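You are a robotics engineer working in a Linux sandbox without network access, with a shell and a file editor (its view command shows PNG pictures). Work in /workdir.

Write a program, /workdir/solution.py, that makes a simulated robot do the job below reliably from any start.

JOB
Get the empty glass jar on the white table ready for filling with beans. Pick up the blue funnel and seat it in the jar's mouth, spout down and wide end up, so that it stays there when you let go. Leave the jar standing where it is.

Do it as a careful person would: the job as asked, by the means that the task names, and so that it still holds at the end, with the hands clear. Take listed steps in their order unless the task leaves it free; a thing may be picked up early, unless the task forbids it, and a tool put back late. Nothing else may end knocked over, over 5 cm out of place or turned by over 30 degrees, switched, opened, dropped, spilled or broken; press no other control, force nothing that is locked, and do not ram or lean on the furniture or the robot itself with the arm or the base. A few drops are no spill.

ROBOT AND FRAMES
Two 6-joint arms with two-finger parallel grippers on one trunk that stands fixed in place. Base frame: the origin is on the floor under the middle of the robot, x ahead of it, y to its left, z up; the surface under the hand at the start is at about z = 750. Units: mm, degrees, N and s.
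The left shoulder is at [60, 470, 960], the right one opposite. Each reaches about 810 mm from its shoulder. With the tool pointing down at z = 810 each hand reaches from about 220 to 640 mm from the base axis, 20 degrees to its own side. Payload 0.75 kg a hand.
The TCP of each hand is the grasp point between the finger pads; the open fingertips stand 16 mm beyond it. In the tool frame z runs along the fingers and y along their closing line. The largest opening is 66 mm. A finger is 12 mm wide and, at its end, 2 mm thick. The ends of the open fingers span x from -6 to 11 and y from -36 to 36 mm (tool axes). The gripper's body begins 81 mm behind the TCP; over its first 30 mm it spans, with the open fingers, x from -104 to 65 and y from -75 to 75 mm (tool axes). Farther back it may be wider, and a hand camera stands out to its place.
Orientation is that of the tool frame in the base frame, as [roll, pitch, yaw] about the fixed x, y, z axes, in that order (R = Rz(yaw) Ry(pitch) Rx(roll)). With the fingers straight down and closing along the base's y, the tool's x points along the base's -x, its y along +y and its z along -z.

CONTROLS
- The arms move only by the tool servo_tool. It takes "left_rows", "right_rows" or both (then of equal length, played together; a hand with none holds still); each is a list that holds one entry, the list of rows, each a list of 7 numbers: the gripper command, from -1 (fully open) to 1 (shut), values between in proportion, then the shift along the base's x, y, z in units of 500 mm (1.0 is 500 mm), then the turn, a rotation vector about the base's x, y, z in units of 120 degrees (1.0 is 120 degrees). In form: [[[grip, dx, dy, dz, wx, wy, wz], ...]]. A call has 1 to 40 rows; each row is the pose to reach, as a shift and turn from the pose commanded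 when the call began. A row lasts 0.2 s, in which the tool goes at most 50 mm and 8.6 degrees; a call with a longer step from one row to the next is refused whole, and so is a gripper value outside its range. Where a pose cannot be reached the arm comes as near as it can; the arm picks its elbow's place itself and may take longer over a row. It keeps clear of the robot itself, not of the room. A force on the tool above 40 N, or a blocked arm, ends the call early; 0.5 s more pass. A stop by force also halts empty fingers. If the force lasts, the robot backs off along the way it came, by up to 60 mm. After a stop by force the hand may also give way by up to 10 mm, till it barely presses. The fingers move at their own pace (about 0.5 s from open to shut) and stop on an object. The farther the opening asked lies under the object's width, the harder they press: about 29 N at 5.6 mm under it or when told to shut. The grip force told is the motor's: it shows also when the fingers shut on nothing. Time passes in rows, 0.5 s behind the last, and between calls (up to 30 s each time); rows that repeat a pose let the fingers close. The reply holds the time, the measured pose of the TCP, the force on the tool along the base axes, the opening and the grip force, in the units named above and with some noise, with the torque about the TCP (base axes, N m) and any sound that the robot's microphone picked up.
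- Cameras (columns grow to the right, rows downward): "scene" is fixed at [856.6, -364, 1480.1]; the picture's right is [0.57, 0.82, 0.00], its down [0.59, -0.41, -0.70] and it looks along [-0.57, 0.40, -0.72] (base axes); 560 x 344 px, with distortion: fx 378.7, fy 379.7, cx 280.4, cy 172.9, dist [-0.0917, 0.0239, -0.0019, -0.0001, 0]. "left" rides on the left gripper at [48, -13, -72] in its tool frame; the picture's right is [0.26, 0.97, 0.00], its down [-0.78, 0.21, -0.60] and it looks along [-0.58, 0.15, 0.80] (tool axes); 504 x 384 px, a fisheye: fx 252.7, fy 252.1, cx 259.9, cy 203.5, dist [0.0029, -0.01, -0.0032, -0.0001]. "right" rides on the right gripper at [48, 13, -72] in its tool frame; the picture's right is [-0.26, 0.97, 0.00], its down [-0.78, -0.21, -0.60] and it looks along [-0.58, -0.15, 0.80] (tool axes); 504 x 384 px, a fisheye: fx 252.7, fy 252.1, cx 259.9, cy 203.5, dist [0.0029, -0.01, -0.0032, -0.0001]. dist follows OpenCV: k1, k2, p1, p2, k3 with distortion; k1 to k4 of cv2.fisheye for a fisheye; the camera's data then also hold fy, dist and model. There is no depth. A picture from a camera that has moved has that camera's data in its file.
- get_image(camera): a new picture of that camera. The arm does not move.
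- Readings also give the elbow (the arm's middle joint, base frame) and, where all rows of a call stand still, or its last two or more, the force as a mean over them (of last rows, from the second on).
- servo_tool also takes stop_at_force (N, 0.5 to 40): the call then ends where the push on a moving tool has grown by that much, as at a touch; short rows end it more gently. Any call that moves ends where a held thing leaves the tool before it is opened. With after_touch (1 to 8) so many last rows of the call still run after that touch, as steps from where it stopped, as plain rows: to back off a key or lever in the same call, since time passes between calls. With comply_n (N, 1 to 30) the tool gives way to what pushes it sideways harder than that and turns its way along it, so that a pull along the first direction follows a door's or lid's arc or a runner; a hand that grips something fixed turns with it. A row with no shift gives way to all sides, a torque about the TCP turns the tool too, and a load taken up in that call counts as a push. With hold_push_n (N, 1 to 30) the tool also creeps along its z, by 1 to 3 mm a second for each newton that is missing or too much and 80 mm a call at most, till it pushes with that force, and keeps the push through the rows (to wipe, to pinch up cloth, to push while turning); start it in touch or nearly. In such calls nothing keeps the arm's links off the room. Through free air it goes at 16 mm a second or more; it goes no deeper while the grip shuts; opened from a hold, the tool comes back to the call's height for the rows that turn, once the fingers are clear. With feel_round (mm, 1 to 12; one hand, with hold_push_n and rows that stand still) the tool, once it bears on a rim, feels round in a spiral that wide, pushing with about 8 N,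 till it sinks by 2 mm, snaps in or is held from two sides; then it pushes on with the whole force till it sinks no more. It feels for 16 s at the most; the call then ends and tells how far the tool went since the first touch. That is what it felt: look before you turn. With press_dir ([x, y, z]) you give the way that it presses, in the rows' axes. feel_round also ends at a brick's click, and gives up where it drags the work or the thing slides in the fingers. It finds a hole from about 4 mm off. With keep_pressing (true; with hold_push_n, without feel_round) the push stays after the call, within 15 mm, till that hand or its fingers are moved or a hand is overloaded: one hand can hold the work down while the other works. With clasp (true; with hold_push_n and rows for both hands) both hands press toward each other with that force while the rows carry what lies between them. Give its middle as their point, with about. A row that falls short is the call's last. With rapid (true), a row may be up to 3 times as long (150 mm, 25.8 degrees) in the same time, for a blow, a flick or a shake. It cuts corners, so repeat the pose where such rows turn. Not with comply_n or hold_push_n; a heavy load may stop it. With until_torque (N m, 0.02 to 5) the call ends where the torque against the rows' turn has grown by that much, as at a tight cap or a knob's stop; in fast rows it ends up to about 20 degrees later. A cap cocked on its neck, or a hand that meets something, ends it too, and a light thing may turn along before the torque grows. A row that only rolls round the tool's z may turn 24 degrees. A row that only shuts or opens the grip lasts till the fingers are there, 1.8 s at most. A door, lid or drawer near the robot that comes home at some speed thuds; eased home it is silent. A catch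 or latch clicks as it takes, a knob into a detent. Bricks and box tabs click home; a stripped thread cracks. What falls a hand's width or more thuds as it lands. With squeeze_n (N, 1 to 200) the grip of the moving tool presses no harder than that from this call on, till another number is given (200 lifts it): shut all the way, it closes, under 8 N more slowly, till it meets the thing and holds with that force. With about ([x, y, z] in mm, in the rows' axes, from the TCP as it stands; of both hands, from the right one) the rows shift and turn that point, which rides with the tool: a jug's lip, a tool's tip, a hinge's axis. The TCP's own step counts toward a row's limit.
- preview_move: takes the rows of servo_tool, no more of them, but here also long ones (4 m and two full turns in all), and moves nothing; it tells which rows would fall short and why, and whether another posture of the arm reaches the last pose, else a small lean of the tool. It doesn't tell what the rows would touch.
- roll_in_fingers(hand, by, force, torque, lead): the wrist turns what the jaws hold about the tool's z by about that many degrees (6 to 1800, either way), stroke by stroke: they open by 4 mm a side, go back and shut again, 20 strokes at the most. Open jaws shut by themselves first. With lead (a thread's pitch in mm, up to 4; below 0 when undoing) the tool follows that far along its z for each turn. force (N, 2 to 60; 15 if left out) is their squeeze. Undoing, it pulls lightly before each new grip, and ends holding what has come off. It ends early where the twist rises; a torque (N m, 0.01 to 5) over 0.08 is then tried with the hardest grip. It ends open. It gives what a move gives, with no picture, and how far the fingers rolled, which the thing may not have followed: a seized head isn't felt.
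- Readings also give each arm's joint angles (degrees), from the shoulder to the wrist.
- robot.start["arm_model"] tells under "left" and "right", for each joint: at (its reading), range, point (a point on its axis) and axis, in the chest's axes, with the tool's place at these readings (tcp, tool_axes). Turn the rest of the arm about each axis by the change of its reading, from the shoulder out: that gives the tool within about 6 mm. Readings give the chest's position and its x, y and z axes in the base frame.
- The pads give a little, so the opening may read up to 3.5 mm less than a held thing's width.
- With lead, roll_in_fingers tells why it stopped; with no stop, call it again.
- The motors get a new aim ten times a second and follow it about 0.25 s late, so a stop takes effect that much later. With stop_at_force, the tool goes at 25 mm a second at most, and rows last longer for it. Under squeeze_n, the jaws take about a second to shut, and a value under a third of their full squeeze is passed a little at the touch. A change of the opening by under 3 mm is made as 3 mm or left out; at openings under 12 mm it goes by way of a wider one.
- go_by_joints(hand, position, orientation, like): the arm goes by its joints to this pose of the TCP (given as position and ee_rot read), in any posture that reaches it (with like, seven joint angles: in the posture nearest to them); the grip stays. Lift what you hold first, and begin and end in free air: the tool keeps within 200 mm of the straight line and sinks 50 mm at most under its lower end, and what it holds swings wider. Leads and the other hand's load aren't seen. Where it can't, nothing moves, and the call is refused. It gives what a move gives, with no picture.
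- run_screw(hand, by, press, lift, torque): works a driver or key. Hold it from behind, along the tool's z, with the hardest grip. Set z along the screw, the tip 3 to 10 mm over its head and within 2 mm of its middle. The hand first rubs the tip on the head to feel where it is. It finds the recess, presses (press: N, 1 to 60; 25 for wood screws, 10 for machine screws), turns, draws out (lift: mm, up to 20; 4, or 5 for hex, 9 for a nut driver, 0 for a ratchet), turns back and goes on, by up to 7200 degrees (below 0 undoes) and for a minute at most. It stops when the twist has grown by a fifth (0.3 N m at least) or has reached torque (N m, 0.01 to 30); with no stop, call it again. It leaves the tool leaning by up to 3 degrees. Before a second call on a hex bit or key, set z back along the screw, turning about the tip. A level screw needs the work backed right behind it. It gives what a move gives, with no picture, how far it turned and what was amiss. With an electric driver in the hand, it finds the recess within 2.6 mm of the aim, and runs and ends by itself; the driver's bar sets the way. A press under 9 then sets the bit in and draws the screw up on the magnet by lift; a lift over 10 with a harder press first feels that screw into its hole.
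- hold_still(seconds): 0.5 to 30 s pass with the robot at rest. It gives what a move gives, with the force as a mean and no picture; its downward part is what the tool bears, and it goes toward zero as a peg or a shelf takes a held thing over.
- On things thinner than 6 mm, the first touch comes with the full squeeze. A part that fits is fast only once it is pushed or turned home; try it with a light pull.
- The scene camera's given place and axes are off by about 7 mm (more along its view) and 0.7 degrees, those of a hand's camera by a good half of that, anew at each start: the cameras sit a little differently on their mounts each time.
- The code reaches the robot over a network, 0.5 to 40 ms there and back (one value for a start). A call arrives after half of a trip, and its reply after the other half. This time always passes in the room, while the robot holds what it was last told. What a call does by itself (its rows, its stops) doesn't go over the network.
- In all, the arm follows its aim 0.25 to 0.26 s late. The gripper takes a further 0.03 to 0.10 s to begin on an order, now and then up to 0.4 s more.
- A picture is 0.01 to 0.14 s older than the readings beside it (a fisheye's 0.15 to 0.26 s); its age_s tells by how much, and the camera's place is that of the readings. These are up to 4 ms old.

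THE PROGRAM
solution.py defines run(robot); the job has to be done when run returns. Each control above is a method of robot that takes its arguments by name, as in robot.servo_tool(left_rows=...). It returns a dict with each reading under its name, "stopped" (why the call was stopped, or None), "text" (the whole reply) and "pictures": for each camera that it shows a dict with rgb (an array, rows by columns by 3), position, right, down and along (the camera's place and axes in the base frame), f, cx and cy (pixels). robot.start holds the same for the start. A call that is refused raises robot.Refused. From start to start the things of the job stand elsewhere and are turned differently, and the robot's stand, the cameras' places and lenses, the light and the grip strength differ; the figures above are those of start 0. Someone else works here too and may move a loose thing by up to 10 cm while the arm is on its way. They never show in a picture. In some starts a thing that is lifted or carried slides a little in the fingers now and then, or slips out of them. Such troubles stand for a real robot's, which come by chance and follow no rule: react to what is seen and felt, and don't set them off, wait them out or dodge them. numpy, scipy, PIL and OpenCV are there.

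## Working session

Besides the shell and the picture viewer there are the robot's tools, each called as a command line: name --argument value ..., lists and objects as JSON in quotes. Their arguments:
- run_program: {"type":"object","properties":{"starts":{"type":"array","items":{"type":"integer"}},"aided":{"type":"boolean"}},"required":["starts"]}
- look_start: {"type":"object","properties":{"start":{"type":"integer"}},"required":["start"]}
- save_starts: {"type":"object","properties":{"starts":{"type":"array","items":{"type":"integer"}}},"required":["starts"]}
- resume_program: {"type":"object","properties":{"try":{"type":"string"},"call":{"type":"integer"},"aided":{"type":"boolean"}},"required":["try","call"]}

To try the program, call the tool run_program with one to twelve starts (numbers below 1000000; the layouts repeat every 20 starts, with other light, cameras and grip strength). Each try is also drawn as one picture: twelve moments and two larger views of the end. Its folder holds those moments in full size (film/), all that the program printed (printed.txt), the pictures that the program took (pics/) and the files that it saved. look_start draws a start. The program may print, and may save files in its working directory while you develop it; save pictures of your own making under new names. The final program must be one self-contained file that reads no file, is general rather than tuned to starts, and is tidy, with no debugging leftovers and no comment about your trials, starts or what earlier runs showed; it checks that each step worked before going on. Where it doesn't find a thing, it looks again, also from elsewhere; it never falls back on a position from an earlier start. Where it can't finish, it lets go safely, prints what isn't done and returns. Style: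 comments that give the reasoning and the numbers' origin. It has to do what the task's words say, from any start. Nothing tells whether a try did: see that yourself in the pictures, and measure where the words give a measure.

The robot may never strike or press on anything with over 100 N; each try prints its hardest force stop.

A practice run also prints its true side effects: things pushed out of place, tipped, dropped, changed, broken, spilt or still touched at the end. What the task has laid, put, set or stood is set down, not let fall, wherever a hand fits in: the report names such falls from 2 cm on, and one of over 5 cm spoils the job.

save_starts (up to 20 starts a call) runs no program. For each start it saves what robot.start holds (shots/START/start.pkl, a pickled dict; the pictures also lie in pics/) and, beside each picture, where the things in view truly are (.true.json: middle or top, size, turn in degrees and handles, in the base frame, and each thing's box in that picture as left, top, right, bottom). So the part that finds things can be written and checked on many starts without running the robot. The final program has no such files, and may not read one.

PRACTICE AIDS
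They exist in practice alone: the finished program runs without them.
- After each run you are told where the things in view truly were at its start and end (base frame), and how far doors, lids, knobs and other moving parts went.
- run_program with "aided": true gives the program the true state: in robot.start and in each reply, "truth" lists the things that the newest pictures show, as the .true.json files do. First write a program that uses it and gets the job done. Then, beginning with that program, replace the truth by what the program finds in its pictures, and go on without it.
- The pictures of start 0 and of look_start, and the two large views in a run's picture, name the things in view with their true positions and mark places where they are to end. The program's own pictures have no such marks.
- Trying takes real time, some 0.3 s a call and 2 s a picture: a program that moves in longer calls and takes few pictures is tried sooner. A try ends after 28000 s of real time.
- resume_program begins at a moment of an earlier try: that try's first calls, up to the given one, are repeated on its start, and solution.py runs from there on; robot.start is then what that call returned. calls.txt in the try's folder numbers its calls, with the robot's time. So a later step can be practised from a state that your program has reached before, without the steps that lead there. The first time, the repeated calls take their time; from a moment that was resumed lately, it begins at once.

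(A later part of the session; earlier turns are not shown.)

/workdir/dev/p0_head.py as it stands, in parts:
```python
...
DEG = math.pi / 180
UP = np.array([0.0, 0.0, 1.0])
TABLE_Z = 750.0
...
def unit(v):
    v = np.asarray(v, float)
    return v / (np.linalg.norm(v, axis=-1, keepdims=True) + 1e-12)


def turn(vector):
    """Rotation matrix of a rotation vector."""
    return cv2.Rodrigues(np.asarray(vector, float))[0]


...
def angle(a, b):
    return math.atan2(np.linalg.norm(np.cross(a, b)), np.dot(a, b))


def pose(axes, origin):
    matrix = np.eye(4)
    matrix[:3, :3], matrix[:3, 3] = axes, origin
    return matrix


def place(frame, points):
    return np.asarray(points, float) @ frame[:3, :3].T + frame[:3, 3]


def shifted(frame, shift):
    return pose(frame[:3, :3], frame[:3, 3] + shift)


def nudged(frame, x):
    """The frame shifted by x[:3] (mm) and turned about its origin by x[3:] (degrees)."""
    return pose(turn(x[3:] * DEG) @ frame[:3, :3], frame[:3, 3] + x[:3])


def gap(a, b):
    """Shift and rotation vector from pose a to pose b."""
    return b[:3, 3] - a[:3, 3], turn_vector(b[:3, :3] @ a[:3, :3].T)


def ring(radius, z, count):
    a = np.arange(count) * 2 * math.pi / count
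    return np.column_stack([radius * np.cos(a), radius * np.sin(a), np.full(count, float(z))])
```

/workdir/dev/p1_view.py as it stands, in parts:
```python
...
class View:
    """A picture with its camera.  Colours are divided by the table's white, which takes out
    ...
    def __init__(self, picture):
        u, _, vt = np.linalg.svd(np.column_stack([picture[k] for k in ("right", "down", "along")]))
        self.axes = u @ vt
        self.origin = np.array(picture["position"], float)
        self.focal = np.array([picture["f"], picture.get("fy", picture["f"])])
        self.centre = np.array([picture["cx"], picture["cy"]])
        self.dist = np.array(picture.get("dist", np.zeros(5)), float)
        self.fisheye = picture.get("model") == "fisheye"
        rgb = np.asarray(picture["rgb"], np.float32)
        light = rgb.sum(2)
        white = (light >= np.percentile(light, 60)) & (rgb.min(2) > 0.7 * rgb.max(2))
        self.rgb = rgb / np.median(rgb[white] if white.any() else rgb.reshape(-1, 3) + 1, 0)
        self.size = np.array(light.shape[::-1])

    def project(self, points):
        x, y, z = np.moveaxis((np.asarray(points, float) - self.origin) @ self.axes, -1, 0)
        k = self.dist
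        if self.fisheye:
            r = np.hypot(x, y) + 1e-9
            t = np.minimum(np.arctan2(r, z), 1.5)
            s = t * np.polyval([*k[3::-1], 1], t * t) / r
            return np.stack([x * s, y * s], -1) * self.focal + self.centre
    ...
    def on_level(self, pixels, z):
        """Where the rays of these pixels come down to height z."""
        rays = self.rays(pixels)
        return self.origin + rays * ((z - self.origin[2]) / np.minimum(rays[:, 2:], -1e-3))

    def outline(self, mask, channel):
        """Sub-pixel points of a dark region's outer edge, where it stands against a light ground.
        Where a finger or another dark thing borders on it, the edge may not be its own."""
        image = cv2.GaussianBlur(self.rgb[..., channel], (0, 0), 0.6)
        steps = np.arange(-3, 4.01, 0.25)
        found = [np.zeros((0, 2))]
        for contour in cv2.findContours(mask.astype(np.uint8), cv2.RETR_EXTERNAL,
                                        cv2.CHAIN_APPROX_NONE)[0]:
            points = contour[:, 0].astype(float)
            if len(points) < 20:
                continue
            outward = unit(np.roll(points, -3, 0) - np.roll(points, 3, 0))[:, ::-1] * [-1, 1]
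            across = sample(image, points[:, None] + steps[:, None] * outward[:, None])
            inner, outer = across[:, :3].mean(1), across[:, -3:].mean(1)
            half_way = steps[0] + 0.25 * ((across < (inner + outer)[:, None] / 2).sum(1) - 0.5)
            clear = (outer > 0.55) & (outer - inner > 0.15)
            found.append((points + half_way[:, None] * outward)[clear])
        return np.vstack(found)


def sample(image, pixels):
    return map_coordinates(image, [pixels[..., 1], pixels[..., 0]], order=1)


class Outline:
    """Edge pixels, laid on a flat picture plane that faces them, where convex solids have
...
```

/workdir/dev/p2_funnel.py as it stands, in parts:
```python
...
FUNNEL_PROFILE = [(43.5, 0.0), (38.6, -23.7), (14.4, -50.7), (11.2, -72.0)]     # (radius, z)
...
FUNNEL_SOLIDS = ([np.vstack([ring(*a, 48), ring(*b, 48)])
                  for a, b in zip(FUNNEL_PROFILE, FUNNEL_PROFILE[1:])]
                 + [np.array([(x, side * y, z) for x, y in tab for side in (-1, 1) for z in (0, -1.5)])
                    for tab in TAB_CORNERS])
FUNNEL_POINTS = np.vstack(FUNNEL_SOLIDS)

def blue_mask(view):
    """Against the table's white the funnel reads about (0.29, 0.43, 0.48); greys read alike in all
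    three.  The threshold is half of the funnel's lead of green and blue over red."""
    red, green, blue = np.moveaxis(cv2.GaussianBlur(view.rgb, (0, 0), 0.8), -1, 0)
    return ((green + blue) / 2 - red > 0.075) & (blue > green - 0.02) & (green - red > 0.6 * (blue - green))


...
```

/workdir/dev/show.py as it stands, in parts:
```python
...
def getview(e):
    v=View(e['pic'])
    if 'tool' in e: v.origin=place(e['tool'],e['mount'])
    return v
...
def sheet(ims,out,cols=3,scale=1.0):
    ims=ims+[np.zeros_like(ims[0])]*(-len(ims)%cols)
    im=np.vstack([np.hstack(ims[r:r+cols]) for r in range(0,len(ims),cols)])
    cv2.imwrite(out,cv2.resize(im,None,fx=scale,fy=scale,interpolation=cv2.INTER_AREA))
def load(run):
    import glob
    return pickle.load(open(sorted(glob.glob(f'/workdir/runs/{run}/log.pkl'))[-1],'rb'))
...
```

```bash
cd /workdir/dev; cat > p3_jar.py <<'EOF'

# ------------------------------------------------------------------------------------ the jar
# Its frame: origin in the middle of the mouth, z up, x toward a corner of the eight-sided body.
# Clear glass shows as thin dark lines where its wall is seen edge-on, and its floor as a grey patch.

JAR_HEIGHT, JAR_RADIUS = 112.0, 55.0
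SEAT_HEIGHT = 30.0      # the funnel's rim over the jar's, when its cone rests in the mouth


def octagon(radius, z):
    corners = ring(radius, z, 8)
    sides = np.roll(corners, -1, 0) - corners
    shares = (np.arange(8) + 0.5) / 8
    return ((corners[:, None] + shares[:, None] * sides[:, None]).reshape(-1, 3),
            np.repeat(unit(sides), 8, 0))


def circle(radius, z):
    return ring(radius, z, 64), np.cross(UP, ring(1, 0, 64))


def jar_lines(s):
    uprights = np.vstack([ring(s[8], z, 8) for z in np.linspace(-100, -40, 4)])
    return [circle(s[0], s[1]), circle(s[2], s[3]), octagon(s[4], s[5]), octagon(s[6], s[7]),
            (uprights, np.tile(UP, (len(uprights), 1)))]


JAR_LINES = jar_lines([41.7, -2.5, 37.4, -15.7, 53.5, -28.0, 53.5, -110.0, 54.0])
JAR_POINTS, JAR_TANGENTS = (np.vstack(part) for part in zip(*JAR_LINES))
JAR_PART = np.concatenate([[i] * len(points) for i, (points, _) in enumerate(JAR_LINES)])
LIP, NECK, SHOULDER, FLOOR, UPRIGHT = range(5)


class Glass:
    """How much a picture looks like the jar's lines, at any pixel and across any direction."""

    def __init__(self, view, hidden=None, blur=1.1):
        self.view = view
        grey = np.minimum(view.rgb.max(2) * 0.5 + view.rgb.mean(2) * 0.5, 1.15)
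        slopes = [gaussian_filter(grey, blur, order=order) * blur ** sum(order)
                  for order in ((0, 2), (1, 1), (2, 0), (0, 1), (1, 0))]
        # Only the table can show through the glass: wide dark areas are something else.
        ground = cv2.morphologyEx(grey, cv2.MORPH_CLOSE, np.ones((7, 7)))
        open_ = cv2.erode(((ground > 0.55) & ~blue_mask(view)).astype(np.uint8), np.ones((5, 5))) > 0
        if hidden is not None:
            open_ &= ~hidden
        self.maps = np.dstack(slopes + [np.ones_like(grey)]) * open_[..., None]

    def read(self, pixels, normals):
        """Line strength, step strength (lighter along the normal) and whether the pixel is in view."""
        shape = pixels.shape[:-1]
        flat = pixels.reshape(-1, shape[-1], 2).astype(np.float32)
        values = np.vstack([cv2.remap(self.maps[..., 3 * i:3 * i + 3], flat, None, cv2.INTER_LINEAR)
                            .reshape(-1, 3).T for i in (0, 1)])
        xx, xy, yy, x, y, seen = values.reshape(6, *shape)
        nx, ny = normals[..., 0], normals[..., 1]
        across = xx * nx * nx + 2 * xy * nx * ny + yy * ny * ny
        askew = np.abs(xx + yy - across) + np.abs((yy - xx) * nx * ny + xy * (nx * nx - ny * ny))
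        step = x * nx + y * ny
        line = across - askew - 0.5 * np.abs(step)
        step = step - np.abs(y * nx - x * ny) - np.abs(across)
        return np.clip(line / 0.05, 0, 1), np.clip(step / 0.025, 0, 1), seen

    def trace(self, points, tangents):
        """Pixels of points on the jar's lines, and the lines' normals there, pointing outward."""
        pixels = self.view.project(points)
        return pixels, unit(self.view.project(points + tangents) - pixels)[..., ::-1] * [-1, 1]

    def evidence(self, pixels, normals, part):
        line, step, seen = self.read(pixels, normals)
        return np.where(part == FLOOR, np.maximum(line, 0.7 * step), line), seen

    def fit(self, guess, trust, reach=4.0):
        """Draw the model onto the lines near it.  trust holds what leaving the guess costs per mm
        and per degree.  Gives the pose, the share of the lines in view that are found there, and
        the share of them that is in view."""
        x, steps = np.zeros(6), np.arange(-2, 2.1, 0.2)
        for width in np.geomspace(reach, 0.8, 12):
            frame = nudged(guess, x)
            points = place(frame, JAR_POINTS)
            pixels, normals = self.trace(points, JAR_TANGENTS @ frame[:3, :3].T)
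            found, _ = self.evidence(pixels + (steps * width)[:, None, None] * normals, normals, JAR_PART)
            found = found * np.exp(-steps ** 2 / 2)[:, None]
            offset = width * steps @ found / (found.sum(0) + 1e-6)
            weight = found.max(0)
            slopes = np.column_stack([((self.view.project(place(nudged(frame, d), JAR_POINTS)) - pixels)
                                       * normals).sum(1) for d in np.eye(6)])
            x += np.linalg.solve(slopes.T * weight @ slopes + np.diag(trust) ** 2,
                                 1.3 * slopes.T @ (weight * offset) - np.square(trust) * x)
        frame = nudged(guess, x)
        return (frame, *self.match(frame))

    def match(self, frame):
        pixels, normals = self.trace(place(frame, JAR_POINTS), JAR_TANGENTS @ frame[:3, :3].T)
        found, seen = self.evidence(pixels + np.arange(-1, 1.1, 0.5)[:, None, None] * normals, normals, JAR_PART)
        seen = seen.min(0) > 0.9
        return found.max(0)[seen].sum() / max(seen.sum(), 40), seen.mean()

    def search(self, low, high, step):
        """Likely poses of the jar, standing on the table between these corners, best first."""
        xs, ys = np.arange(low[0], high[0], step), np.arange(low[1], high[1], step)
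        spots = np.stack(np.meshgrid(xs, ys, [TABLE_Z + JAR_HEIGHT], indexing="ij"), -1).reshape(-1, 3)
        pixels = self.view.project(spots)
        shown = np.flatnonzero(((pixels > 0) & (pixels < self.view.size)).all(1))
        scores = np.zeros((3, len(spots)))
        for k, score in enumerate(scores):
            axes = turn(UP * k * 15 * DEG)
            points, tangents = JAR_POINTS[::3] @ axes.T, JAR_TANGENTS[::3] @ axes.T
            for some in np.array_split(shown, len(shown) // 3000 + 1):
                if len(some):
                    score[some] = self.evidence(*self.trace(spots[some, None] + points, tangents),
                                                JAR_PART[::3])[0].mean(1)
        best = scores.max(0).reshape(len(xs), len(ys))
        peaks = np.flatnonzero((best == cv2.dilate(best, np.ones((5, 5)))) & (best > 0.03))
        return [pose(turn(UP * scores[:, i].argmax() * 15 * DEG), spots[i])
                for i in sorted(peaks, key=lambda i: -best.flat[i])[:8]]

EOF
cat > t_jar2.py <<'EOF'
import sys; sys.argv=['x']
src=open('show.py').read().split("if __name__")[0]; exec(src)
L=[e for e in load('002_start0') if e['cam']=='right']
G=[Glass(View(e['pic'])) for e in L]
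J=pose(turn(UP*25*DEG),[482,-170,862])
import time
def setm(s):
    global JAR_POINTS,JAR_TANGENTS
    JAR_POINTS, JAR_TANGENTS = (np.vstack(part) for part in zip(*jar_lines(s)))
s=np.array([41.7, -2.5, 37.4, -15.7, 53.5, -28.0, 53.5, -110.0, 54.0])
F=[]
for g in G:
    t=time.time(); c=g.search([440,-210],[520,-130],3)
    r=max((g.fit(k,np.array([.1,.1,.1,.3,.3,.1])) for k in c[:4]),key=lambda r:r[1]); F.append(r[0])
    print(gap(J,r[0])[0],gap(J,r[0])[1]/DEG,round(r[1],2),round(r[2],2),round(time.time()-t,2))
def total(s):
    setm(s); tot=0
    for g,f in zip(G,F):
        tot+=g.evidence(*g.trace(place(f,JAR_POINTS),JAR_TANGENTS@f[:3,:3].T),JAR_PART)[0].sum()
    return tot
for it in range(8):
    for i in (2,4,6,0):
        c=[]
        for a in np.arange(-2,2.1,.5):
            for b in np.arange(-3,3.1,.5):
                t=s.copy(); t[i]+=a; t[i+1]+=b
                if i==0 and b: continue
                if i==4 and a: continue
                c.append((total(t),t))
        s=max(c,key=lambda x:x[0])[1]
    setm(s); F=[g.fit(f,np.array([.1,.1,.1,.3,.3,.1]),2)[0] for g,f in zip(G,F)]
    print(s,total(s))
ims=[]
for g,f,e in zip(G,F,L):
    print(e['tag'],gap(J,f)[0],gap(J,f)[1]/DEG,np.round(g.match(f),2)*100); c=g.view
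    ce=c.project(place(f,[[0,0,-40.]]))[0]; k=2.5
    A=np.array([[k,0,200-k*ce[0]],[0,k,200-k*ce[1]]]); im=cv2.warpAffine(e['pic']['rgb'],A,(400,400),flags=cv2.INTER_CUBIC)[:,:,::-1].copy()
    for u,p in zip(c.project(place(f,JAR_POINTS)),JAR_PART): cv2.circle(im,tuple(np.round(A@[*u,1]).astype(int)),1,[(0,0,255),(0,200,0),(255,0,0),(0,200,200),(200,0,200)][p],-1)
    ims.append(im)
sheet([ims[i] for i in (1,2,3,6,7,9)],'../v/z.png')
EOF
time python3 t_jar2.py
```

```text
[-4.4 17.4 -1.9] [3.1 2.1 1.7] 0.61 1.0 0.19
[-2.6 12.4 -4.1] [2.2 1.8 1.4] 0.59 0.96 0.2
[-2.7 10.8 -3.6] [ 0.7  1.9 -0.8] 0.61 0.92 0.21
[1.8 6.9 1.3] [2.4 0.8 0.5] 0.5 1.0 0.21
[3.8 4.4 2.1] [ 2.1  0.5 -0.3] 0.47 1.0 0.2
[-6.9 10.2 -2.1] [ 0.9 -0.1  0.6] 0.59 1.0 0.19
[-9.5  4.6 -7.1] [  2.1   0.5 -42. ] 0.59 1.0 0.19
[-7.1  1.3 -2.7] [ 1.5 -1.8  0.6] 0.52 1.0 0.19
[-1.6 -0.3 -0.7] [-0.3  4.6  0.1] 0.54 1.0 0.2
[-8.3 -5.7  1. ] [  1.9  -2.  -25.9] 0.44 1.0 0.2
[  41.2   -2.5   36.9  -15.7   53.5  -29.    53.5 -108.5   54. ] 1166.7951136482714
[  41.2   -2.5   36.4  -15.2   53.5  -28.    53.5 -107.    54. ] 1168.992926117464
[  41.2   -2.5   36.4  -15.2   53.5  -27.5   53.5 -106.5   54. ] 1178.4192951495315
[  41.2   -2.5   36.4  -15.2   53.5  -27.    53.5 -106.    54. ] 1182.2525330143321
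[  40.7   -2.5   36.4  -15.2   53.5  -26.5   53.5 -106.    54. ] 1236.2359705959368
[  40.7   -2.5   35.9  -14.7   53.5  -26.    54.  -107.5   54. ] 1246.1984571533806
[  40.7   -2.5   36.4  -15.2   53.5  -25.5   54.  -108.5   54. ] 1267.9716451201411
[  40.7   -2.5   36.4  -15.7   53.5  -25.5   54.  -109.    54. ] 1256.662653849542
right 0 0 200 [-6.5 15.9  1.4] [3.7 1.2 2.4] [ 62. 100.]
right 0 0 110 [-4.4 11.1 -1. ] [3.2 1.6 1. ] [62. 96.]
right 0 0 70 [-3.8  9.6 -1.6] [ 2.1  1.4 -0.6] [62. 93.]
right 0 -25 110 [-0.8  5.2  3.1] [2.4 0.  0.5] [ 56. 100.]
right 0 -35 110 [1.1 2.6 3.7] [ 2.1 -0.4 -0.2] [ 54. 100.]
right 60 0 110 [-6.8  8.3  0.3] [1.9 0.  0.8] [ 62. 100.]
right 110 10 110 [-8.6  3.2 -3.5] [  3.3   0.3 -45. ] [ 63. 100.]
right 150 30 110 [-5.9  0.9 -5.2] [ 2.4 -0.9  0.7] [ 56. 100.]
right 160 45 110 [-2.8 -0.8 -3.9] [0.3 3.6 0. ] [ 59. 100.]
right 160 45 70 [-9.  -6.1  4.3] [  1.5  -3.3 -24.6] [ 42. 100.]
real	0m45.375s
user	0m45.001s
sys	0m0.226s
```

View /workdir/v/z.png

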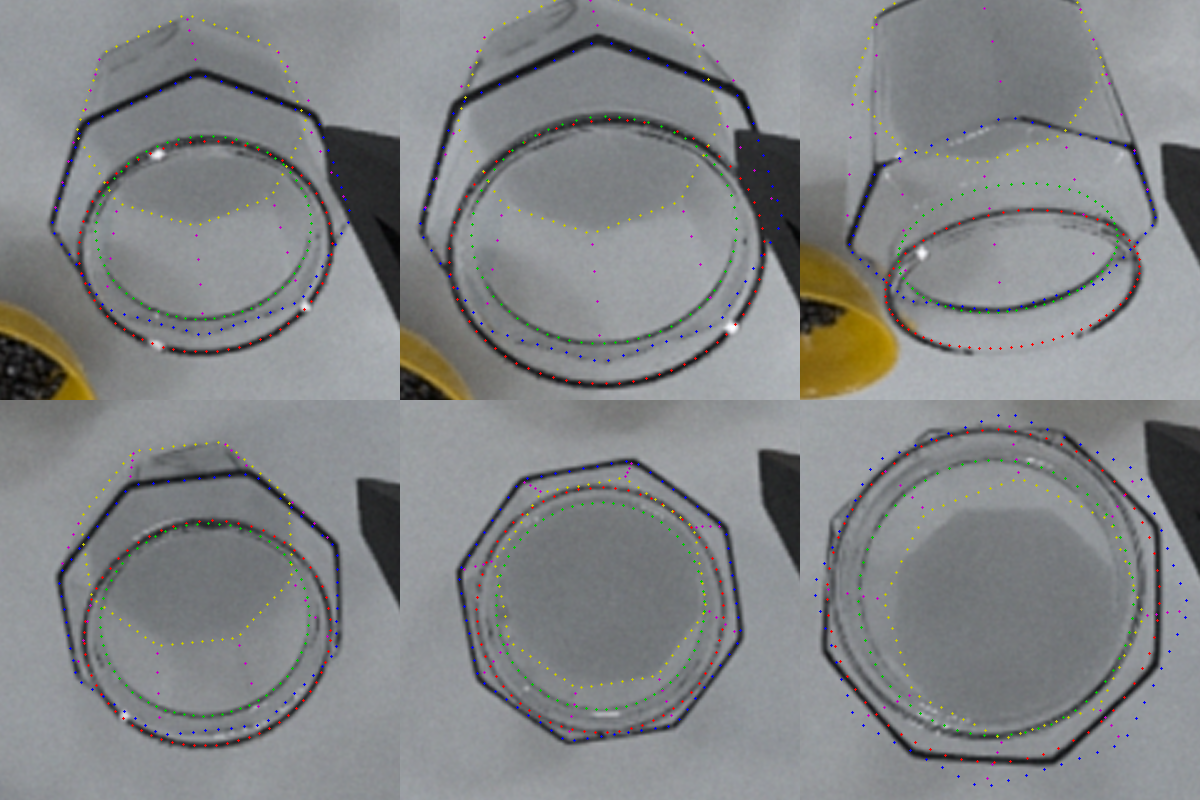

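```bash
cd /workdir/dev; python3 - <<'EOF'
s=open('p3_jar.py').read()
s=s.replace("""octagon(s[6], s[7]),
            (uprights""","""octagon(s[6], s[7]),
            octagon(s[8], s[9]), (uprights""").replace("ring(s[8], z, 8)","ring(54, z, 8)")
s=s.replace("[41.7, -2.5, 37.4, -15.7, 53.5, -28.0, 53.5, -110.0, 54.0]","[40.7, -2.5, 36.4, -15.5, 53.5, -25.5, 52, -106.0, 54.0, -110]")
s=s.replace("LIP, NECK, SHOULDER, FLOOR, UPRIGHT = range(5)","LIP, NECK, SHOULDER, FLOOR, BASE, UPRIGHT = range(6)")
s=s.replace("np.maximum(line, 0.7 * step)","0.7 * step")
open('p3_jar.py','w').write(s)
s=open('t_jar2.py').read()
s=s.replace("[41.7, -2.5, 37.4, -15.7, 53.5, -28.0, 53.5, -110.0, 54.0]","[40.7, -2.5, 36.4, -15.5, 53.5, -25.5, 52, -106.0, 54.0, -110]")
s=s.replace("G=[Glass(View(e['pic'])) for e in L]","G=[Glass(View(e['pic']),blur=max(1.0,0.9*252/np.linalg.norm(np.array(e['pic']['position'])-[482,-170,850]))) for e in L]")
s=s.replace("for k in c[:4])","for k0 in c[:3] for k in [k0@pose(turn(UP*a*DEG),[0,0,0]) for a in (0,15,30)])").replace("for i in (2,4,6,0)","for i in (2,4,6,8,0)").replace("range(8)","range(5)").replace("(200,0,200)]","(200,0,200),(200,0,200)]")
s=s.replace("np.arange(-2,2.1,.5)","np.arange(-1.5,1.6,.375)").replace("np.arange(-3,3.1,.5)","np.arange(-2,2.1,.5)")
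open('t_jar2.py','w').write(s)
EOF
python3 t_jar2.py | tail -15
python3 - <<'EOF'
import pickle,json
for i in (0,20,1,21,5,25,18,38):
    d=pickle.load(open(f'/workdir/shots/{i}/start.pkl','rb')); T={t['name']:t for t in json.load(open(f'/workdir/shots/{i}/pics/000_scene.true.json'))['things']}
    print(i,d['pictures']['scene']['position'],d['left_position'],T['funnel']['centre'],T['funnel']['tilt'],T['glass jar']['centre'])
EOF
```

```text
[  40.3   -2.5   37.1  -17.    53.5  -25.5   52.4 -108.    54.4 -108. ] 1347.2507200408334
[  40.3   -2.5   36.8  -17.    53.5  -26.    52.  -108.5   54.8 -106. ] 1393.1859936113149
[  40.3   -2.5   36.8  -17.    53.5  -26.    53.1 -110.5   55.1 -104.5] 1416.5518651326397
[  40.3   -2.5   36.8  -17.    53.5  -26.    53.5 -111.    55.1 -103.5] 1420.1203910874171
[  40.3   -2.5   36.8  -17.    53.5  -26.    53.5 -111.    55.1 -103.5] 1420.1911177128125
right 0 0 200 [-7.3 15.3  2.7] [ 4.1 -0.6 47.2] [ 50. 100.]
right 0 0 110 [-4.9 10.9 -0.2] [3.2 1.  1. ] [48. 97.]
right 0 0 70 [-4.1  9.4 -0.9] [ 2.3  1.  -0.9] [50. 94.]
right 0 -25 110 [-1.5  4.6  4. ] [ 2.6 -0.4  0.3] [ 52. 100.]
right 0 -35 110 [-0.   1.8  4.7] [ 2.4 -0.9 -0.5] [ 50. 100.]
right 60 0 110 [-6.8  7.8  1. ] [ 2.5 -0.   0.7] [ 50. 100.]
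right 110 10 110 [-8.3  3.1 -2.8] [ 3.  -0.4 -0.4] [ 52. 100.]
right 150 30 110 [-5.7  0.5 -4.3] [ 3.1 -0.5  0.2] [ 47. 100.]
right 160 45 110 [-3.2 -1.1 -3.1] [0.9 2.9 0.1] [ 50. 100.]
right 160 45 70 [-3.6 -3.1 -5.4] [ 1.   0.8 44.6] [ 50. 100.]
0 [ 856.6 -364.  1480.1] [270.8, 104.7, 1091.4] [512.0, 107.0, 786.0] 0 [482.0, -170.0, 806.0]
20 [ 311.1 -665.6 1368.1] [324.4, 142.7, 1047.7] [512.0, 107.0, 786.0] 0 [482.0, -170.0, 806.0]
1 [ 559.8  482.6 1409.6] [282.1, 69.6, 1074.5] [345.0, 0.0, 786.0] 0 [410.0, -179.0, 806.0]
21 [ 733.3 -114.  1577.4] [287.9, 39.3, 1047.6] [345.0, 0.0, 786.0] 0 [410.0, -179.0, 806.0]
5 [-213.6  466.9 1358.5] [325.9, 311.0, 1070.2] [422.0, 243.0, 786.0] 0 [456.0, 10.0, 806.0]
25 [ 920.3   45.9 1472.5] [360.0, 349.5, 1115.2] [422.0, 243.0, 786.0] 0 [456.0, 10.0, 806.0]
18 [ 635.2  291.  1497.1] [288.4, 28.5, 1075.7] [255.0, 14.0, 777.0] 61 [336.0, -168.0, 806.0]
38 [ 658.   375.1 1337.7] [287.0, 41.9, 1072.9] [255.0, 14.0, 777.0] 61 [336.0, -168.0, 806.0]
```

```bash
cd /workdir/dev; python3 - <<'EOF'
s=open('p3_jar.py').read()
a=s.index("def jar_lines(s)"); b=s.index("JAR_POINTS, JAR_TANGENTS =")
s=s[:a]+'''UPRIGHTS = np.vstack([ring(54, z, 8) for z in np.linspace(-95, -40, 4)])
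JAR_LINES = [circle(40.5, -2.5), circle(36.8, -17), octagon(53.5, -26), octagon(53.5, -111),
             octagon(54.5, -107), (UPRIGHTS, np.tile(UP, (len(UPRIGHTS), 1)))]
'''+s[b:]
s+='''
def find_jar(view, low, high, hidden=None):
    """The jar's pose, if the picture shows it standing between these corners."""
    middle = np.r_[(np.asarray(low) + high) / 2, TABLE_Z + JAR_HEIGHT]
    pixel = np.linalg.norm(middle - view.origin) / view.focal[0]       # mm a pixel
    starts = Glass(view, hidden, max(1.3, 1.5 / pixel)).search(low, high, 4.0)
    glass = Glass(view, hidden, max(0.9, 0.9 / pixel))
    trust = [0.1, 0.1, 0.3, 0.6, 0.6, 0.1] if view.fisheye else [0.1, 0.1, 3, 9, 9, 0.1]
    fits = [glass.fit(start @ pose(turn(UP * yaw * DEG), 0), trust, max(2.0, 3 / pixel))
            for start in starts for yaw in (0, 15, 30)]
    return sorted(fits, key=lambda fit: -fit[1] * min(fit[2], 0.8))

'''
open('p3_jar.py','w').write(s)
EOF
cat > t_jar3.py <<'EOF'
import sys,json,time; sys.argv=['x']
exec(open('show.py').read().split("if __name__")[0])
def truth(i):
    T={}
    for c in ['scene','left','right']:
        for t in json.load(open(f'../shots/{i}/pics/000_{c}.true.json'))['things']: T.setdefault(t['name'],t)
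    return T
if __name__=='__main__':
  for i in range(40):
    d=pickle.load(open(f'../shots/{i}/start.pkl','rb')); J=np.array([*truth(i)['glass jar']['centre'][:2],862])
    out=f'{i}'
    for c in ('scene','right'):
        t=time.time(); r=find_jar(View(d['pictures'][c]),[180,-520],[760,520])
        ok=[x for x in r if np.linalg.norm(x[0][:3,3]-J)<45]; bad=[x for x in r if np.linalg.norm(x[0][:3,3]-J)>70]
        out+=f' | {c} '+(f'{ok[0][0][:3,3]-J} {ok[0][1]:.2f} {ok[0][2]:.2f}' if ok else 'none')+(f' false {bad[0][1]:.2f} {bad[0][2]:.2f}' if bad else '')+f' {time.time()-t:.1f}s'
    print(out)
EOF
python3 t_jar3.py
```

```text
0 | scene [-12.5  -2.6  -0.1] 0.56 1.00 false 0.19 1.00 3.0s | right [-10.6  18.2  -4.4] 0.43 1.00 false 0.17 0.82 2.6s
1 | scene [-19.4  -5.6   0. ] 0.55 1.00 false 0.24 1.00 2.2s | right [-6.3 10.1  2.7] 0.47 0.96 false 0.14 0.51 2.9s
2 | scene [-13.1   3.6   0.3] 0.57 1.00 false 0.28 1.00 3.0s | right [ 9.5 -8.4  0.3] 0.42 1.00 false 0.23 0.91 2.7s
3 | scene [-9.2  2.5  0.1] 0.59 1.00 false 0.19 1.00 2.3s | right [-3.2 11.8  4.8] 0.52 1.00 false 0.14 0.96 2.9s
4 | scene [ 7.3 -0.   0.1] 0.59 1.00 false 0.25 0.78 3.1s | right [14.8  1.9 14.1] 0.53 1.00 false 0.20 0.95 2.9s
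5 | scene [-2.  -1.2  0. ] 0.49 1.00 false 0.20 1.00 3.2s | right [-6.1 -0.4  5.8] 0.47 0.56 false 0.24 0.53 3.2s
6 | scene [  3.4 -14.5   0.2] 0.59 1.00 false 0.09 0.88 3.1s | right [16.7  0.4  2.9] 0.43 1.00 false 0.19 0.82 2.9s
7 | scene [-7.1 -3.6  0. ] 0.52 1.00 false 0.08 1.00 3.2s | right [-11.1   0.5  -5.5] 0.48 0.59 false 0.25 0.67 2.7s
8 | scene [  3.3 -16.9   0. ] 0.57 1.00 false 0.22 0.95 3.1s | right none false 0.08 1.00 1.8s
9 | scene [ -6.9 -21.7  -0. ] 0.64 1.00 false 0.20 1.00 2.9s | right [-1.   4.9 -2.8] 0.52 1.00 false 0.08 0.96 2.7s
10 | scene [4.6 0.7 0. ] 0.44 0.94 false 0.20 0.93 2.9s | right [ -6.3 -19.4  -9.9] 0.52 1.00 false 0.08 0.93 1.7s
11 | scene [-27.1 -15.4   0.1] 0.56 1.00 false 0.20 1.00 2.5s | right [-9.3 10.8 -1.3] 0.47 1.00 false 0.08 1.00 2.5s
12 | scene [-12.6  12.3   0.3] 0.48 1.00 false 0.24 1.00 2.2s | right [-10.    4.1  -0.2] 0.47 0.67 false 0.15 0.76 3.0s
13 | scene [ 5.7 -6.1  0.1] 0.58 1.00 false 0.31 0.72 2.6s | right [ -6.6 -12.4  -3.4] 0.49 1.00 false 0.06 0.82 2.6s
14 | scene [-8.8  9.9  0. ] 0.53 1.00 false 0.23 0.91 2.5s | right [-18.7  -6.8  -5.2] 0.49 1.00 false 0.09 0.90 3.0s
15 | scene [-9.7  5.1  0. ] 0.41 0.65 false 0.14 1.00 2.7s | right none false 0.08 0.97 2.0s
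16 | scene [-9.9 -4.3  0.2] 0.54 1.00 false 0.21 1.00 2.8s | right [ -0.7 -12.9   5.5] 0.42 0.86 false 0.26 0.64 2.6s
17 | scene [-5.7 -2.1  0. ] 0.55 1.00 false 0.07 1.00 2.3s | right [ 6.2 -7.7  1.6] 0.52 1.00 false 0.06 0.86 2.2s
18 | scene [5.7 6.9 0. ] 0.55 1.00 false 0.22 0.96 1.8s | right [-8.9 -0.9 -2.4] 0.48 1.00 false 0.11 0.96 2.9s
19 | scene [ -5.7 -10.4   0. ] 0.50 1.00 false 0.38 0.48 2.6s | right [-14.5  17.    2.8] 0.52 0.92 false 0.08 1.00 2.2s
20 | scene [ 7.1 17.5  0.4] 0.48 1.00 false 0.24 0.99 2.5s | right [-14.4  14.8  -5.7] 0.45 1.00 false 0.10 0.73 2.5s
21 | scene [-2.9  4.7  0. ] 0.60 1.00 false 0.12 0.65 2.5s | right [-5.7 11.8 10.5] 0.55 0.99 false 0.06 1.00 2.3s
22 | scene [ -8.8 -14.5   0. ] 0.53 1.00 false 0.22 1.00 2.5s | right [ 2.  -9.8  3.2] 0.46 1.00 false 0.24 1.00 2.7s
23 | scene [5.6 1.4 0.1] 0.48 1.00 false 0.23 1.00 2.3s | right [-0.4  5.6  2.2] 0.47 0.91 false 0.12 0.94 2.6s
24 | scene [ 1.2 12.4 -0.2] 0.45 1.00 false 0.17 0.90 2.9s | right [17.9 -2.1  8.8] 0.49 1.00 false 0.17 0.98 2.8s
25 | scene [1.6 3.7 0.1] 0.58 1.00 false 0.21 1.00 2.4s | right [-3.8  0.8  5. ] 0.50 0.97 false 0.20 0.95 2.7s
26 | scene [-11.1   0.8  -0. ] 0.57 1.00 false 0.17 1.00 2.5s | right [12.8 -0.7  3.4] 0.44 1.00 false 0.20 0.80 2.4s
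27 | scene [ 3.2 -9.4 -0. ] 0.55 1.00 false 0.10 0.84 2.7s | right [-16.1   7.9 -11.4] 0.43 0.99 false 0.23 0.94 2.8s
28 | scene [ -7.9 -10.2   0.1] 0.57 1.00 false 0.22 1.00 3.0s | right none false 0.07 1.00 1.5s
29 | scene [-25.4  -9.    0. ] 0.58 1.00 false 0.50 0.45 2.7s | right [-8.   6.6  0.2] 0.53 1.00 false 0.14 0.70 2.4s
30 | scene [16.   3.3  0.1] 0.45 0.90 false 0.21 0.89 3.0s | right [ -9.5 -19.8 -10.3] 0.52 1.00 false 0.08 1.00 1.8s
31 | scene [-2.4  3.1 -0. ] 0.52 1.00 false 0.19 1.00 2.7s | right [0.1 6.9 4.2] 0.53 1.00 false 0.18 0.49 2.4s
32 | scene [23.4 -0.5  0.4] 0.56 1.00 false 0.25 0.94 2.9s | right [-14.3   7.6   5.9] 0.44 0.65 false 0.10 0.85 3.1s
33 | scene [12.1  5.7  0.1] 0.47 0.99 false 0.29 0.68 3.0s | right [ -7.9 -10.4   1. ] 0.53 1.00 false 0.14 1.00 2.9s
34 | scene [-5.9 15.2 -0.3] 0.55 1.00 false 0.27 0.69 2.5s | right [-13.7   0.4   4.1] 0.26 1.00 false 0.09 0.72 2.3s
35 | scene [-1.7  8.   0. ] 0.54 0.93 false 0.22 0.90 3.2s | right none false 0.12 0.91 1.9s
36 | scene [-11.  -10.8   0.1] 0.46 1.00 false 0.24 1.00 2.6s | right [  1.  -11.3  -0.7] 0.50 1.00 false 0.19 0.43 2.4s
37 | scene [ 7.2 -7.7  0.2] 0.55 1.00 false 0.21 1.00 2.4s | right [  9.7 -12.6   2.4] 0.48 0.90 false 0.18 0.44 2.7s
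38 | scene [ 4.7 -4.8  0.4] 0.45 1.00 false 0.30 0.70 1.7s | right [-11.7   2.3   0.3] 0.55 0.93 false 0.07 0.93 2.6s
39 | scene [-0.2  8.5 -0.1] 0.50 1.00 false 0.25 0.74 2.7s | right [ 1.6 12.7  4.1] 0.54 1.00 false 0.13 0.68 2.1s
```

```bash
cd /workdir/dev; cat > t_mask.py <<'EOF'
import sys,json,time; sys.argv=['x']
exec(open('show.py').read().split("if __name__")[0])
ims=[]
E=[load('004_start1')[i] for i in (3,8,10)]+[dict(pic=pickle.load(open(f'../shots/{i}/start.pkl','rb'))['pictures'][c]) for i,c in ((12,'left'),(9,'right'),(18,'left'))]
for e in E:
    v=getview(e); m=blue_mask(v); im=np.clip(v.rgb[:,:,::-1]*190,0,255).astype(np.uint8).copy()
    im[m]=im[m]*0.5+np.array([127,60,0])
    for u in v.outline(m,0): cv2.circle(im,tuple(np.round(u).astype(int)),0,(0,0,255),-1)
    ims.append(im)
sheet(ims,'../v/z.png')
EOF
python3 t_mask.py
```

```text
(no output)
```

View /workdir/v/z.png

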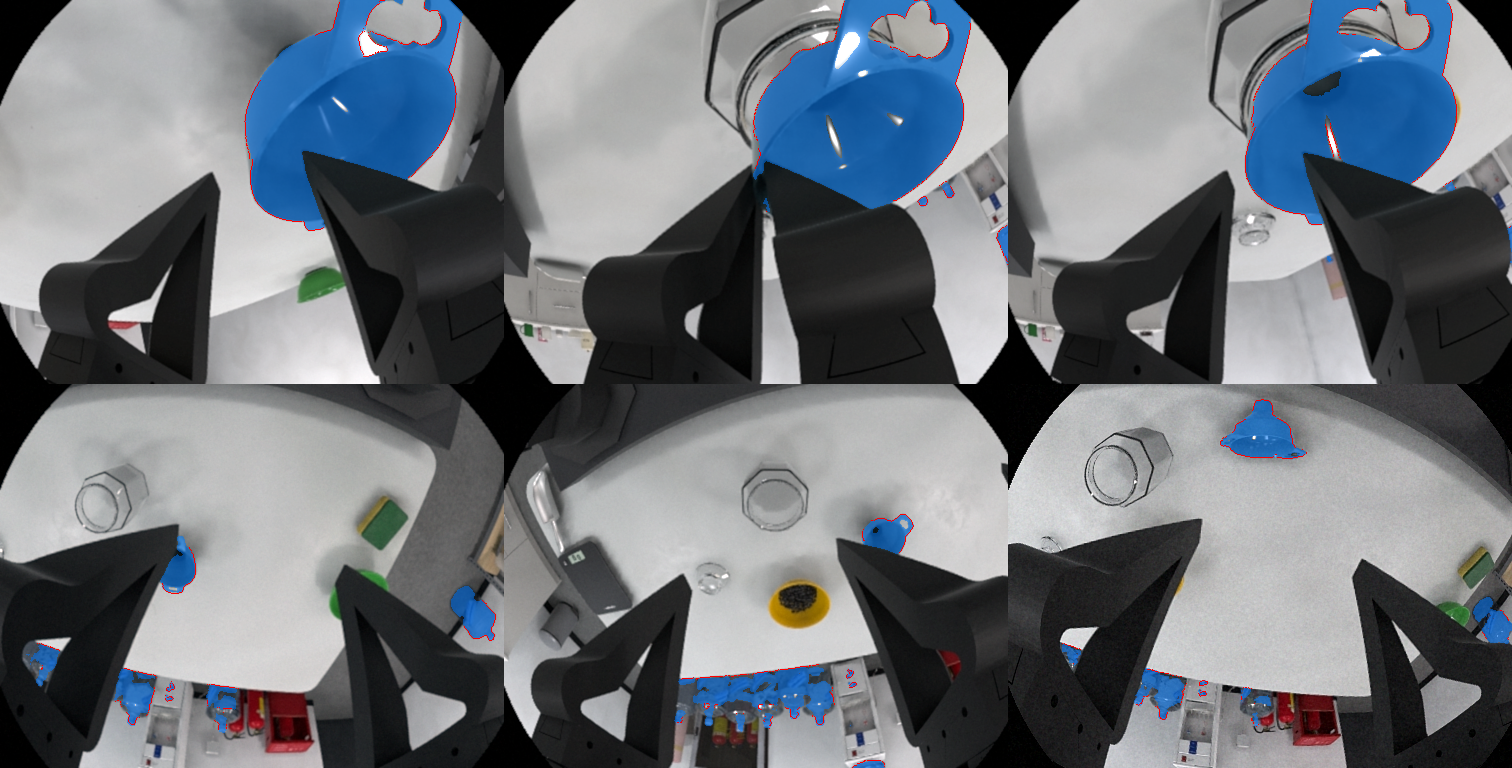

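```bash
cd /workdir/dev; python3 - <<'EOF'
s=open('p1_view.py').read()
old=s[s.index("    def outline(self, mask, channel):"):s.index("def sample(image")]
new='''    def outline(self, mask, channel, gap_width=0):
        """Sub-pixel points of a dark region's outer edge, where it stands against a light ground.
        Where something dark borders on it, the edge may not be its own.  Edges that face the region
        again within gap_width pixels belong to holes and highlights, and are left out too."""
        image = cv2.GaussianBlur(self.rgb[..., channel], (0, 0), 0.6)
        steps = np.arange(-3, 4.01, 0.25)
        found = [np.zeros((0, 2))]
        for contour in cv2.findContours(mask.astype(np.uint8), cv2.RETR_EXTERNAL,
                                        cv2.CHAIN_APPROX_NONE)[0]:
            points = contour[:, 0].astype(float)
            if len(points) < 20:
                continue
            outward = unit(np.roll(points, -3, 0) - np.roll(points, 3, 0))[:, ::-1] * [-1, 1]
            across = sample(image, points[:, None] + steps[:, None] * outward[:, None])
            inner, outer = across[:, :3].mean(1), across[:, -3:].mean(1)
            half_way = steps[0] + 0.25 * ((across < (inner + outer)[:, None] / 2).sum(1) - 0.5)
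            beyond = points[:, None] + np.arange(3, gap_width)[:, None] * outward[:, None]
            clear = (outer > 0.55) & (outer - inner > 0.15) & (sample(mask * 1.0, beyond).sum(1) < 1)
            found.append((points + half_way[:, None] * outward)[clear])
        return np.vstack(found)

    def pixel_size(self, point):
        """What a pixel spans (mm) at this point."""
        return np.linalg.norm(point - self.origin) / self.focal[0]

    def shows(self, pixels):
        inside = ((pixels > 2) & (pixels < self.size - 3)).all(-1)
        if self.fisheye:        # its corners are black from about 60 degrees off the axis
            inside &= np.linalg.norm((pixels - self.centre) / self.focal, axis=-1) < 57 * DEG
        return inside


'''
s=s.replace(old,new)
s=s.replace("""        self.size = np.array(light.shape[::-1])
""","""        self.size = np.array(light.shape[::-1])
        # Against the table's white the funnel reads about (0.29, 0.43, 0.48), while greys read alike
        # in all three.  The threshold is half of the funnel's lead of green and blue over red; in
        # deeper blues, such as water bottles, blue leads green by more.
        red, green, blue = np.moveaxis(cv2.GaussianBlur(self.rgb, (0, 0), 0.8), -1, 0)
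        self.blue = (((green + blue) / 2 - red > 0.075) & (blue > green - 0.02)
                     & (cv2.GaussianBlur(green - red - (blue - green), (0, 0), 1.5) > 0))
        self.dark = (self.rgb.max(2) < 0.45) & ~self.blue
""")
open('p1_view.py','w').write(s)
s=open('p3_jar.py').read().replace("~blue_mask(view)","~view.blue"); open('p3_jar.py','w').write(s)
s=open('p2_funnel.py').read()
s=s[:s.index("def blue_mask")]+'''def resting_poses():
    """The ways in which the funnel can rest on the table, by kind: on its spout, on its rim, or
    on its side, where the line from the spout's end to the cone's edge is level."""
    (r0, z0), (r1, z1) = FUNNEL_PROFILE[1], FUNNEL_PROFILE[3]
    kinds = {"upright": (0.0, [0]), "upside down": (math.pi, [0]),
             "on its side": (math.atan2(z0 - z1, r0 - r1), range(0, 360, 45))}
    poses = {}
    for kind, (tilt, rolls) in kinds.items():
        turns = [turn(UP * yaw * DEG) @ turn([0, tilt, 0]) @ turn(UP * roll * DEG)
                 for yaw in range(0, 360, 24) for roll in rolls]
        poses[kind] = [pose(axes, UP * (TABLE_Z - (FUNNEL_POINTS @ axes[2]).min())) for axes in turns]
    return poses


RESTING_POSES = resting_poses()


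def tilt_of(frame):
    return angle(frame[:3, 2], UP) / DEG


def silhouette(view, solids, frame):
    mask = np.zeros(view.blue.shape, np.uint8)
    for solid in solids:
        corners = np.round(view.project(place(frame, solid)) * 8).astype(np.int32)
        cv2.fillConvexPoly(mask, cv2.convexHull(corners), 1, cv2.LINE_8, 3)
    return mask > 0


def grown(mask, pixels):
    return cv2.dilate(mask.astype(np.uint8), np.ones((2 * round(pixels) + 1,) * 2)) > 0


def funnel_outline(view, blob, middle):
    edge = view.outline(blob, 0, 16 / view.pixel_size(middle))     # the tabs' holes are 14 mm wide
    return Outline(view, edge[::len(edge) // 200 + 1]) if len(edge) >= 30 else None


def fit_funnel(outline, guess, trust, reach=6.0):
    """The pose near the guess whose silhouette runs through the outline.  trust holds what leaving
    the guess costs per mm and per degree, as pixels of one edge point; it settles what the outline
    leaves open.  Edge points farther off than reach hardly count."""

    def misses(x, scale):
        miss = outline.misses(FUNNEL_SOLIDS, nudged(guess, x))
        return np.r_[np.sign(miss) * scale * np.sqrt(np.log1p((miss / scale) ** 2)), x * trust]

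    x = np.zeros(6)
    for scale in (reach, 1.0):
        x = least_squares(misses, x, args=(scale,), max_nfev=15, xtol=1e-3, ftol=1e-3).x
    return nudged(guess, x)


def overlap(view, blob, frame):
    """Agreement of a blue region with the funnel in this pose, 1 at best.  Dark things may hide
    it, and a tab is half hole."""
    body = silhouette(view, FUNNEL_SOLIDS[:3], frame)
    tabs = silhouette(view, FUNNEL_SOLIDS[3:], frame) & ~body
    bare = ~blob & ~view.dark
    wrong = np.sum(blob & ~body & ~tabs) + np.sum(body & bare) + 0.4 * np.sum(tabs & bare)
    return 1 - wrong / max(blob.sum(), 1)


def funnel_match(view, blob, outline, frame):
    """The share of the outline that lies on the silhouette, lessened where the areas disagree."""
    near = max(1.0, 0.8 / view.pixel_size(frame[:3, 3]))
    on_line = np.mean(np.exp(-(outline.misses(FUNNEL_SOLIDS, frame) / near) ** 2 / 2))
    return on_line * np.clip(overlap(view, blob, frame), 0, 1)


def track_funnel(view, guess, trust):
    """The funnel's pose near a guess, and how well it matches the picture."""
    expected = silhouette(view, FUNNEL_SOLIDS, guess)
    _, labels = cv2.connectedComponents(view.blue.astype(np.uint8))
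    blob = view.blue & np.isin(labels, labels[expected & view.blue])
    blob &= grown(expected, min(60, 30 / view.pixel_size(guess[:3, 3])))
    outline = funnel_outline(view, blob, guess[:3, 3])
    if outline is None:
        return guess, 0.0
    frame = fit_funnel(outline, guess, np.array(trust))
    return frame, funnel_match(view, blob, outline, frame)


def blue_blobs(view):
    """Blue regions that have about the funnel's size, if they lie on the table within reach."""
    count, labels = cv2.connectedComponents(grown(view.blue, 2).astype(np.uint8))
    for label in range(1, count):
        blob = view.blue & (labels == label)
        pixel = np.argwhere(blob).mean(0)[::-1]
        spot = view.on_level(pixel, TABLE_Z + 45)[0]
        area = blob.sum() * view.pixel_size(spot) ** 2      # a whole funnel shows 4000 to 7000 mm2
        if 100 < spot[0] < 950 and abs(spot[1]) < 900 and 1500 < area < 12000:
            yield blob, pixel, spot


def find_funnel(view, jar=None):
    """Readings of the picture as (match, kind, pose), best first."""
    kinds = dict(RESTING_POSES)
    trust = np.array([0.02, 0.02, 0.15, 0.3, 0.3, 0.03] if view.fisheye else [0.02, 0.02, 0.3, 1, 1, 0.03])
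    found = []
    for blob, pixel, spot in blue_blobs(view):
        outline = funnel_outline(view, blob, spot)
        if outline is None:
            continue
        for kind, frames in kinds.items():
            guesses = []
            for frame in frames:
                middle = place(frame, [0, 0, -15])      # the middle of its silhouette
                guesses.append(shifted(frame, view.on_level(pixel, middle[2])[0] - middle))
            guesses.sort(key=lambda guess: -overlap(view, blob, guess))
            loose = np.minimum(trust, 0.1) if kind == "on its side" else trust      # it can roll
            for guess in guesses[:3 if kind != "on its side" else 5]:
                frame = fit_funnel(outline, guess, np.r_[trust[:3], loose[3:]])
                found.append((funnel_match(view, blob, outline, frame), kind, frame))
    return sorted(found, key=lambda reading: -reading[0])

'''
open('p2_funnel.py','w').write(s)
EOF
cat > t_fun3.py <<'EOF'
exec(open('t_jar3.py').read().split("if __name__=='__main__':")[0])
for i in list(range(0,40,2))+[5,9,15,29]:
    d=pickle.load(open(f'../shots/{i}/start.pkl','rb')); T=truth(i)['funnel']
    out=f"{i} {T['tilt']}"
    for c in ('scene','left'):
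        t=time.time(); r=find_funnel(View(d['pictures'][c])); best={}
        for m,k,f in r: best.setdefault(k,m)
        if r:
            f=r[0][2]; out+=f" | {c} {place(f,[-5,0,-36])-T['centre']} yaw {(math.atan2(f[1,0],f[0,0])/DEG-T['yaw']+180)%360-180:.0f} tilt {tilt_of(f):.0f} "+' '.join(f'{k[-4:]} {m:.2f}' for k,m in best.items())+f' {time.time()-t:.0f}s'
        else: out+=f' | {c} none'
    print(out)
EOF
python3 t_fun3.py
```

```text
0 0 | scene [-13.7  -5.7  -2. ] yaw -1 tilt 0 ight 0.75 side 0.65 down 0.42 1s | left [ 9.2 -9.1  1. ] yaw -1 tilt 3 ight 0.93 side 0.69 down 0.59 1s
2 0 | scene [-7.2  7.8  7.4] yaw 1 tilt 2 ight 0.91 side 0.55 down 0.34 1s | left [  5.2 -15.  -10.7] yaw -0 tilt 2 ight 0.89 side 0.88 down 0.51 1s
4 0 | scene [7.3 1.6 0.1] yaw 1 tilt 0 ight 0.86 side 0.80 down 0.52 0s | left [ -4.9 -38.6   0.8] yaw 0 tilt 1 ight 0.94 down 0.91 side 0.91 1s
6 0 | scene [  4.7 -13.9  -0.3] yaw -1 tilt 1 ight 0.89 side 0.74 down 0.43 1s | left [23.7 29.  -3.6] yaw 1 tilt 4 ight 0.91 side 0.54 down 0.48 1s
8 0 | scene [ 25.  -26.9  -8.6] yaw 5 tilt 38 side 0.91 ight 0.90 down 0.54 0s | left [ 29.2  14.3 -11.4] yaw 3 tilt 6 ight 0.95 side 0.91 down 0.90 1s
10 0 | scene [ 3.   0.3 -0.9] yaw 0 tilt 0 ight 0.90 side 0.63 down 0.26 1s | left [ 2.2 -8.1 -1.5] yaw -2 tilt 2 ight 0.92 down 0.71 side 0.69 1s
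12 0 | scene [-5.5  6.7 12.9] yaw -0 tilt 2 ight 0.88 side 0.57 down 0.24 1s | left [13.4 -2.8  1.9] yaw 5 tilt 4 ight 0.89 side 0.81 down 0.73 0s
14 0 | scene [-7.4  6.6 -3.7] yaw 0 tilt 0 ight 0.84 side 0.78 down 0.51 0s | left [ 1.4 -0.  -2. ] yaw 2 tilt 2 ight 0.92 side 0.65 down 0.56 1s
16 0 | scene [-12.9  -2.5  -0.2] yaw 1 tilt 1 ight 0.87 side 0.68 down 0.42 0s | left [24.9 24.5  3.6] yaw 1 tilt 5 ight 0.89 side 0.61 down 0.54 1s
18 61 | scene [ 6.9 11.2  1.4] yaw -2 tilt 58 side 0.81 down 0.49 ight 0.43 0s | left [-17.5   0.9  -0.6] yaw 3 tilt 62 side 0.85 ight 0.81 down 0.21 1s
20 0 | scene [ 5.3 16.9  8.9] yaw -0 tilt 1 ight 0.89 side 0.77 down 0.21 0s | left [  4.3 -15.6   5.1] yaw -2 tilt 3 ight 0.78 side 0.58 down 0.50 1s
22 0 | scene [-13.2 -17.3   0.1] yaw 2 tilt 1 ight 0.91 side 0.47 down 0.35 0s | left [ -0.8 -22.1   1.7] yaw -0 tilt 1 ight 0.89 side 0.61 down 0.49 1s
24 0 | scene [ 4.6  5.8 -3.7] yaw 0 tilt 1 ight 0.84 side 0.65 down 0.59 0s | left [  1.6 -26.5  -5.3] yaw 1 tilt 2 ight 0.94 down 0.93 side 0.58 1s
26 0 | scene [-13.6   2.9  -3.2] yaw 0 tilt 0 ight 0.89 side 0.76 down 0.48 0s | left [28.6 29.9  8.1] yaw 1 tilt 4 ight 0.90 side 0.53 down 0.49 1s
28 0 | scene [-9.8 -8.1  0.4] yaw -0 tilt 1 ight 0.91 side 0.69 down 0.47 0s | left [ 22.6  15.6 -14.8] yaw 3 tilt 4 ight 0.87 side 0.79 down 0.68 1s
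30 0 | scene [9.5 1.5 4.6] yaw 1 tilt 1 ight 0.79 side 0.57 down 0.33 1s | left [-6.6 -9.2  6.7] yaw -2 tilt 2 ight 0.90 side 0.62 down 0.60 1s
32 0 | scene [20.6  2.5  1.8] yaw 0 tilt 1 ight 0.91 side 0.81 down 0.28 0s | left [ 2.5  2.  -7.6] yaw 3 tilt 3 ight 0.92 side 0.70 down 0.61 1s
34 0 | scene [-5.3  6.2 -4.3] yaw -1 tilt 0 ight 0.92 side 0.57 down 0.30 1s | left [ 2.5 -7.2 -0.2] yaw 2 tilt 5 ight 0.70 side 0.64 down 0.56 1s
36 0 | scene [-9.9 -2.2  1.5] yaw 0 tilt 2 ight 0.88 side 0.85 down 0.48 0s | left [24.  26.6  2.2] yaw 0 tilt 6 ight 0.77 side 0.61 down 0.51 1s
38 61 | scene [6.3 2.6 3.5] yaw -0 tilt 60 side 0.77 ight 0.39 down 0.34 1s | left [-16.7 -11.5   1.7] yaw 2 tilt 62 side 0.86 ight 0.28 down 0.21 1s
5 0 | scene [-3.5 -1.8 -2.5] yaw 1 tilt 0 ight 0.94 side 0.64 down 0.41 1s | left [-5.9  6.4 -9.5] yaw -1 tilt 1 ight 0.88 side 0.74 down 0.60 1s
9 0 | scene [-13.8 -20.8  -3.3] yaw 1 tilt 1 ight 0.84 side 0.78 down 0.66 0s | left [ 28.9  -4.8 -17.5] yaw -137 tilt 63 side 0.45 down 0.42 ight 0.40 1s
15 0 | scene [-52.  -19.1  -1.9] yaw -164 tilt 57 side 0.90 ight 0.88 down 0.66 0s | left [-9.4 -8.1 -0.1] yaw 2 tilt 2 ight 0.95 down 0.93 side 0.66 1s
29 0 | scene [-23.5  -9.   -1. ] yaw 0 tilt 0 ight 0.89 side 0.79 down 0.43 1s | left [-9.2 -9.7  7.5] yaw -4 tilt 0 ight 0.71 side 0.60 down 0.53 1s
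```

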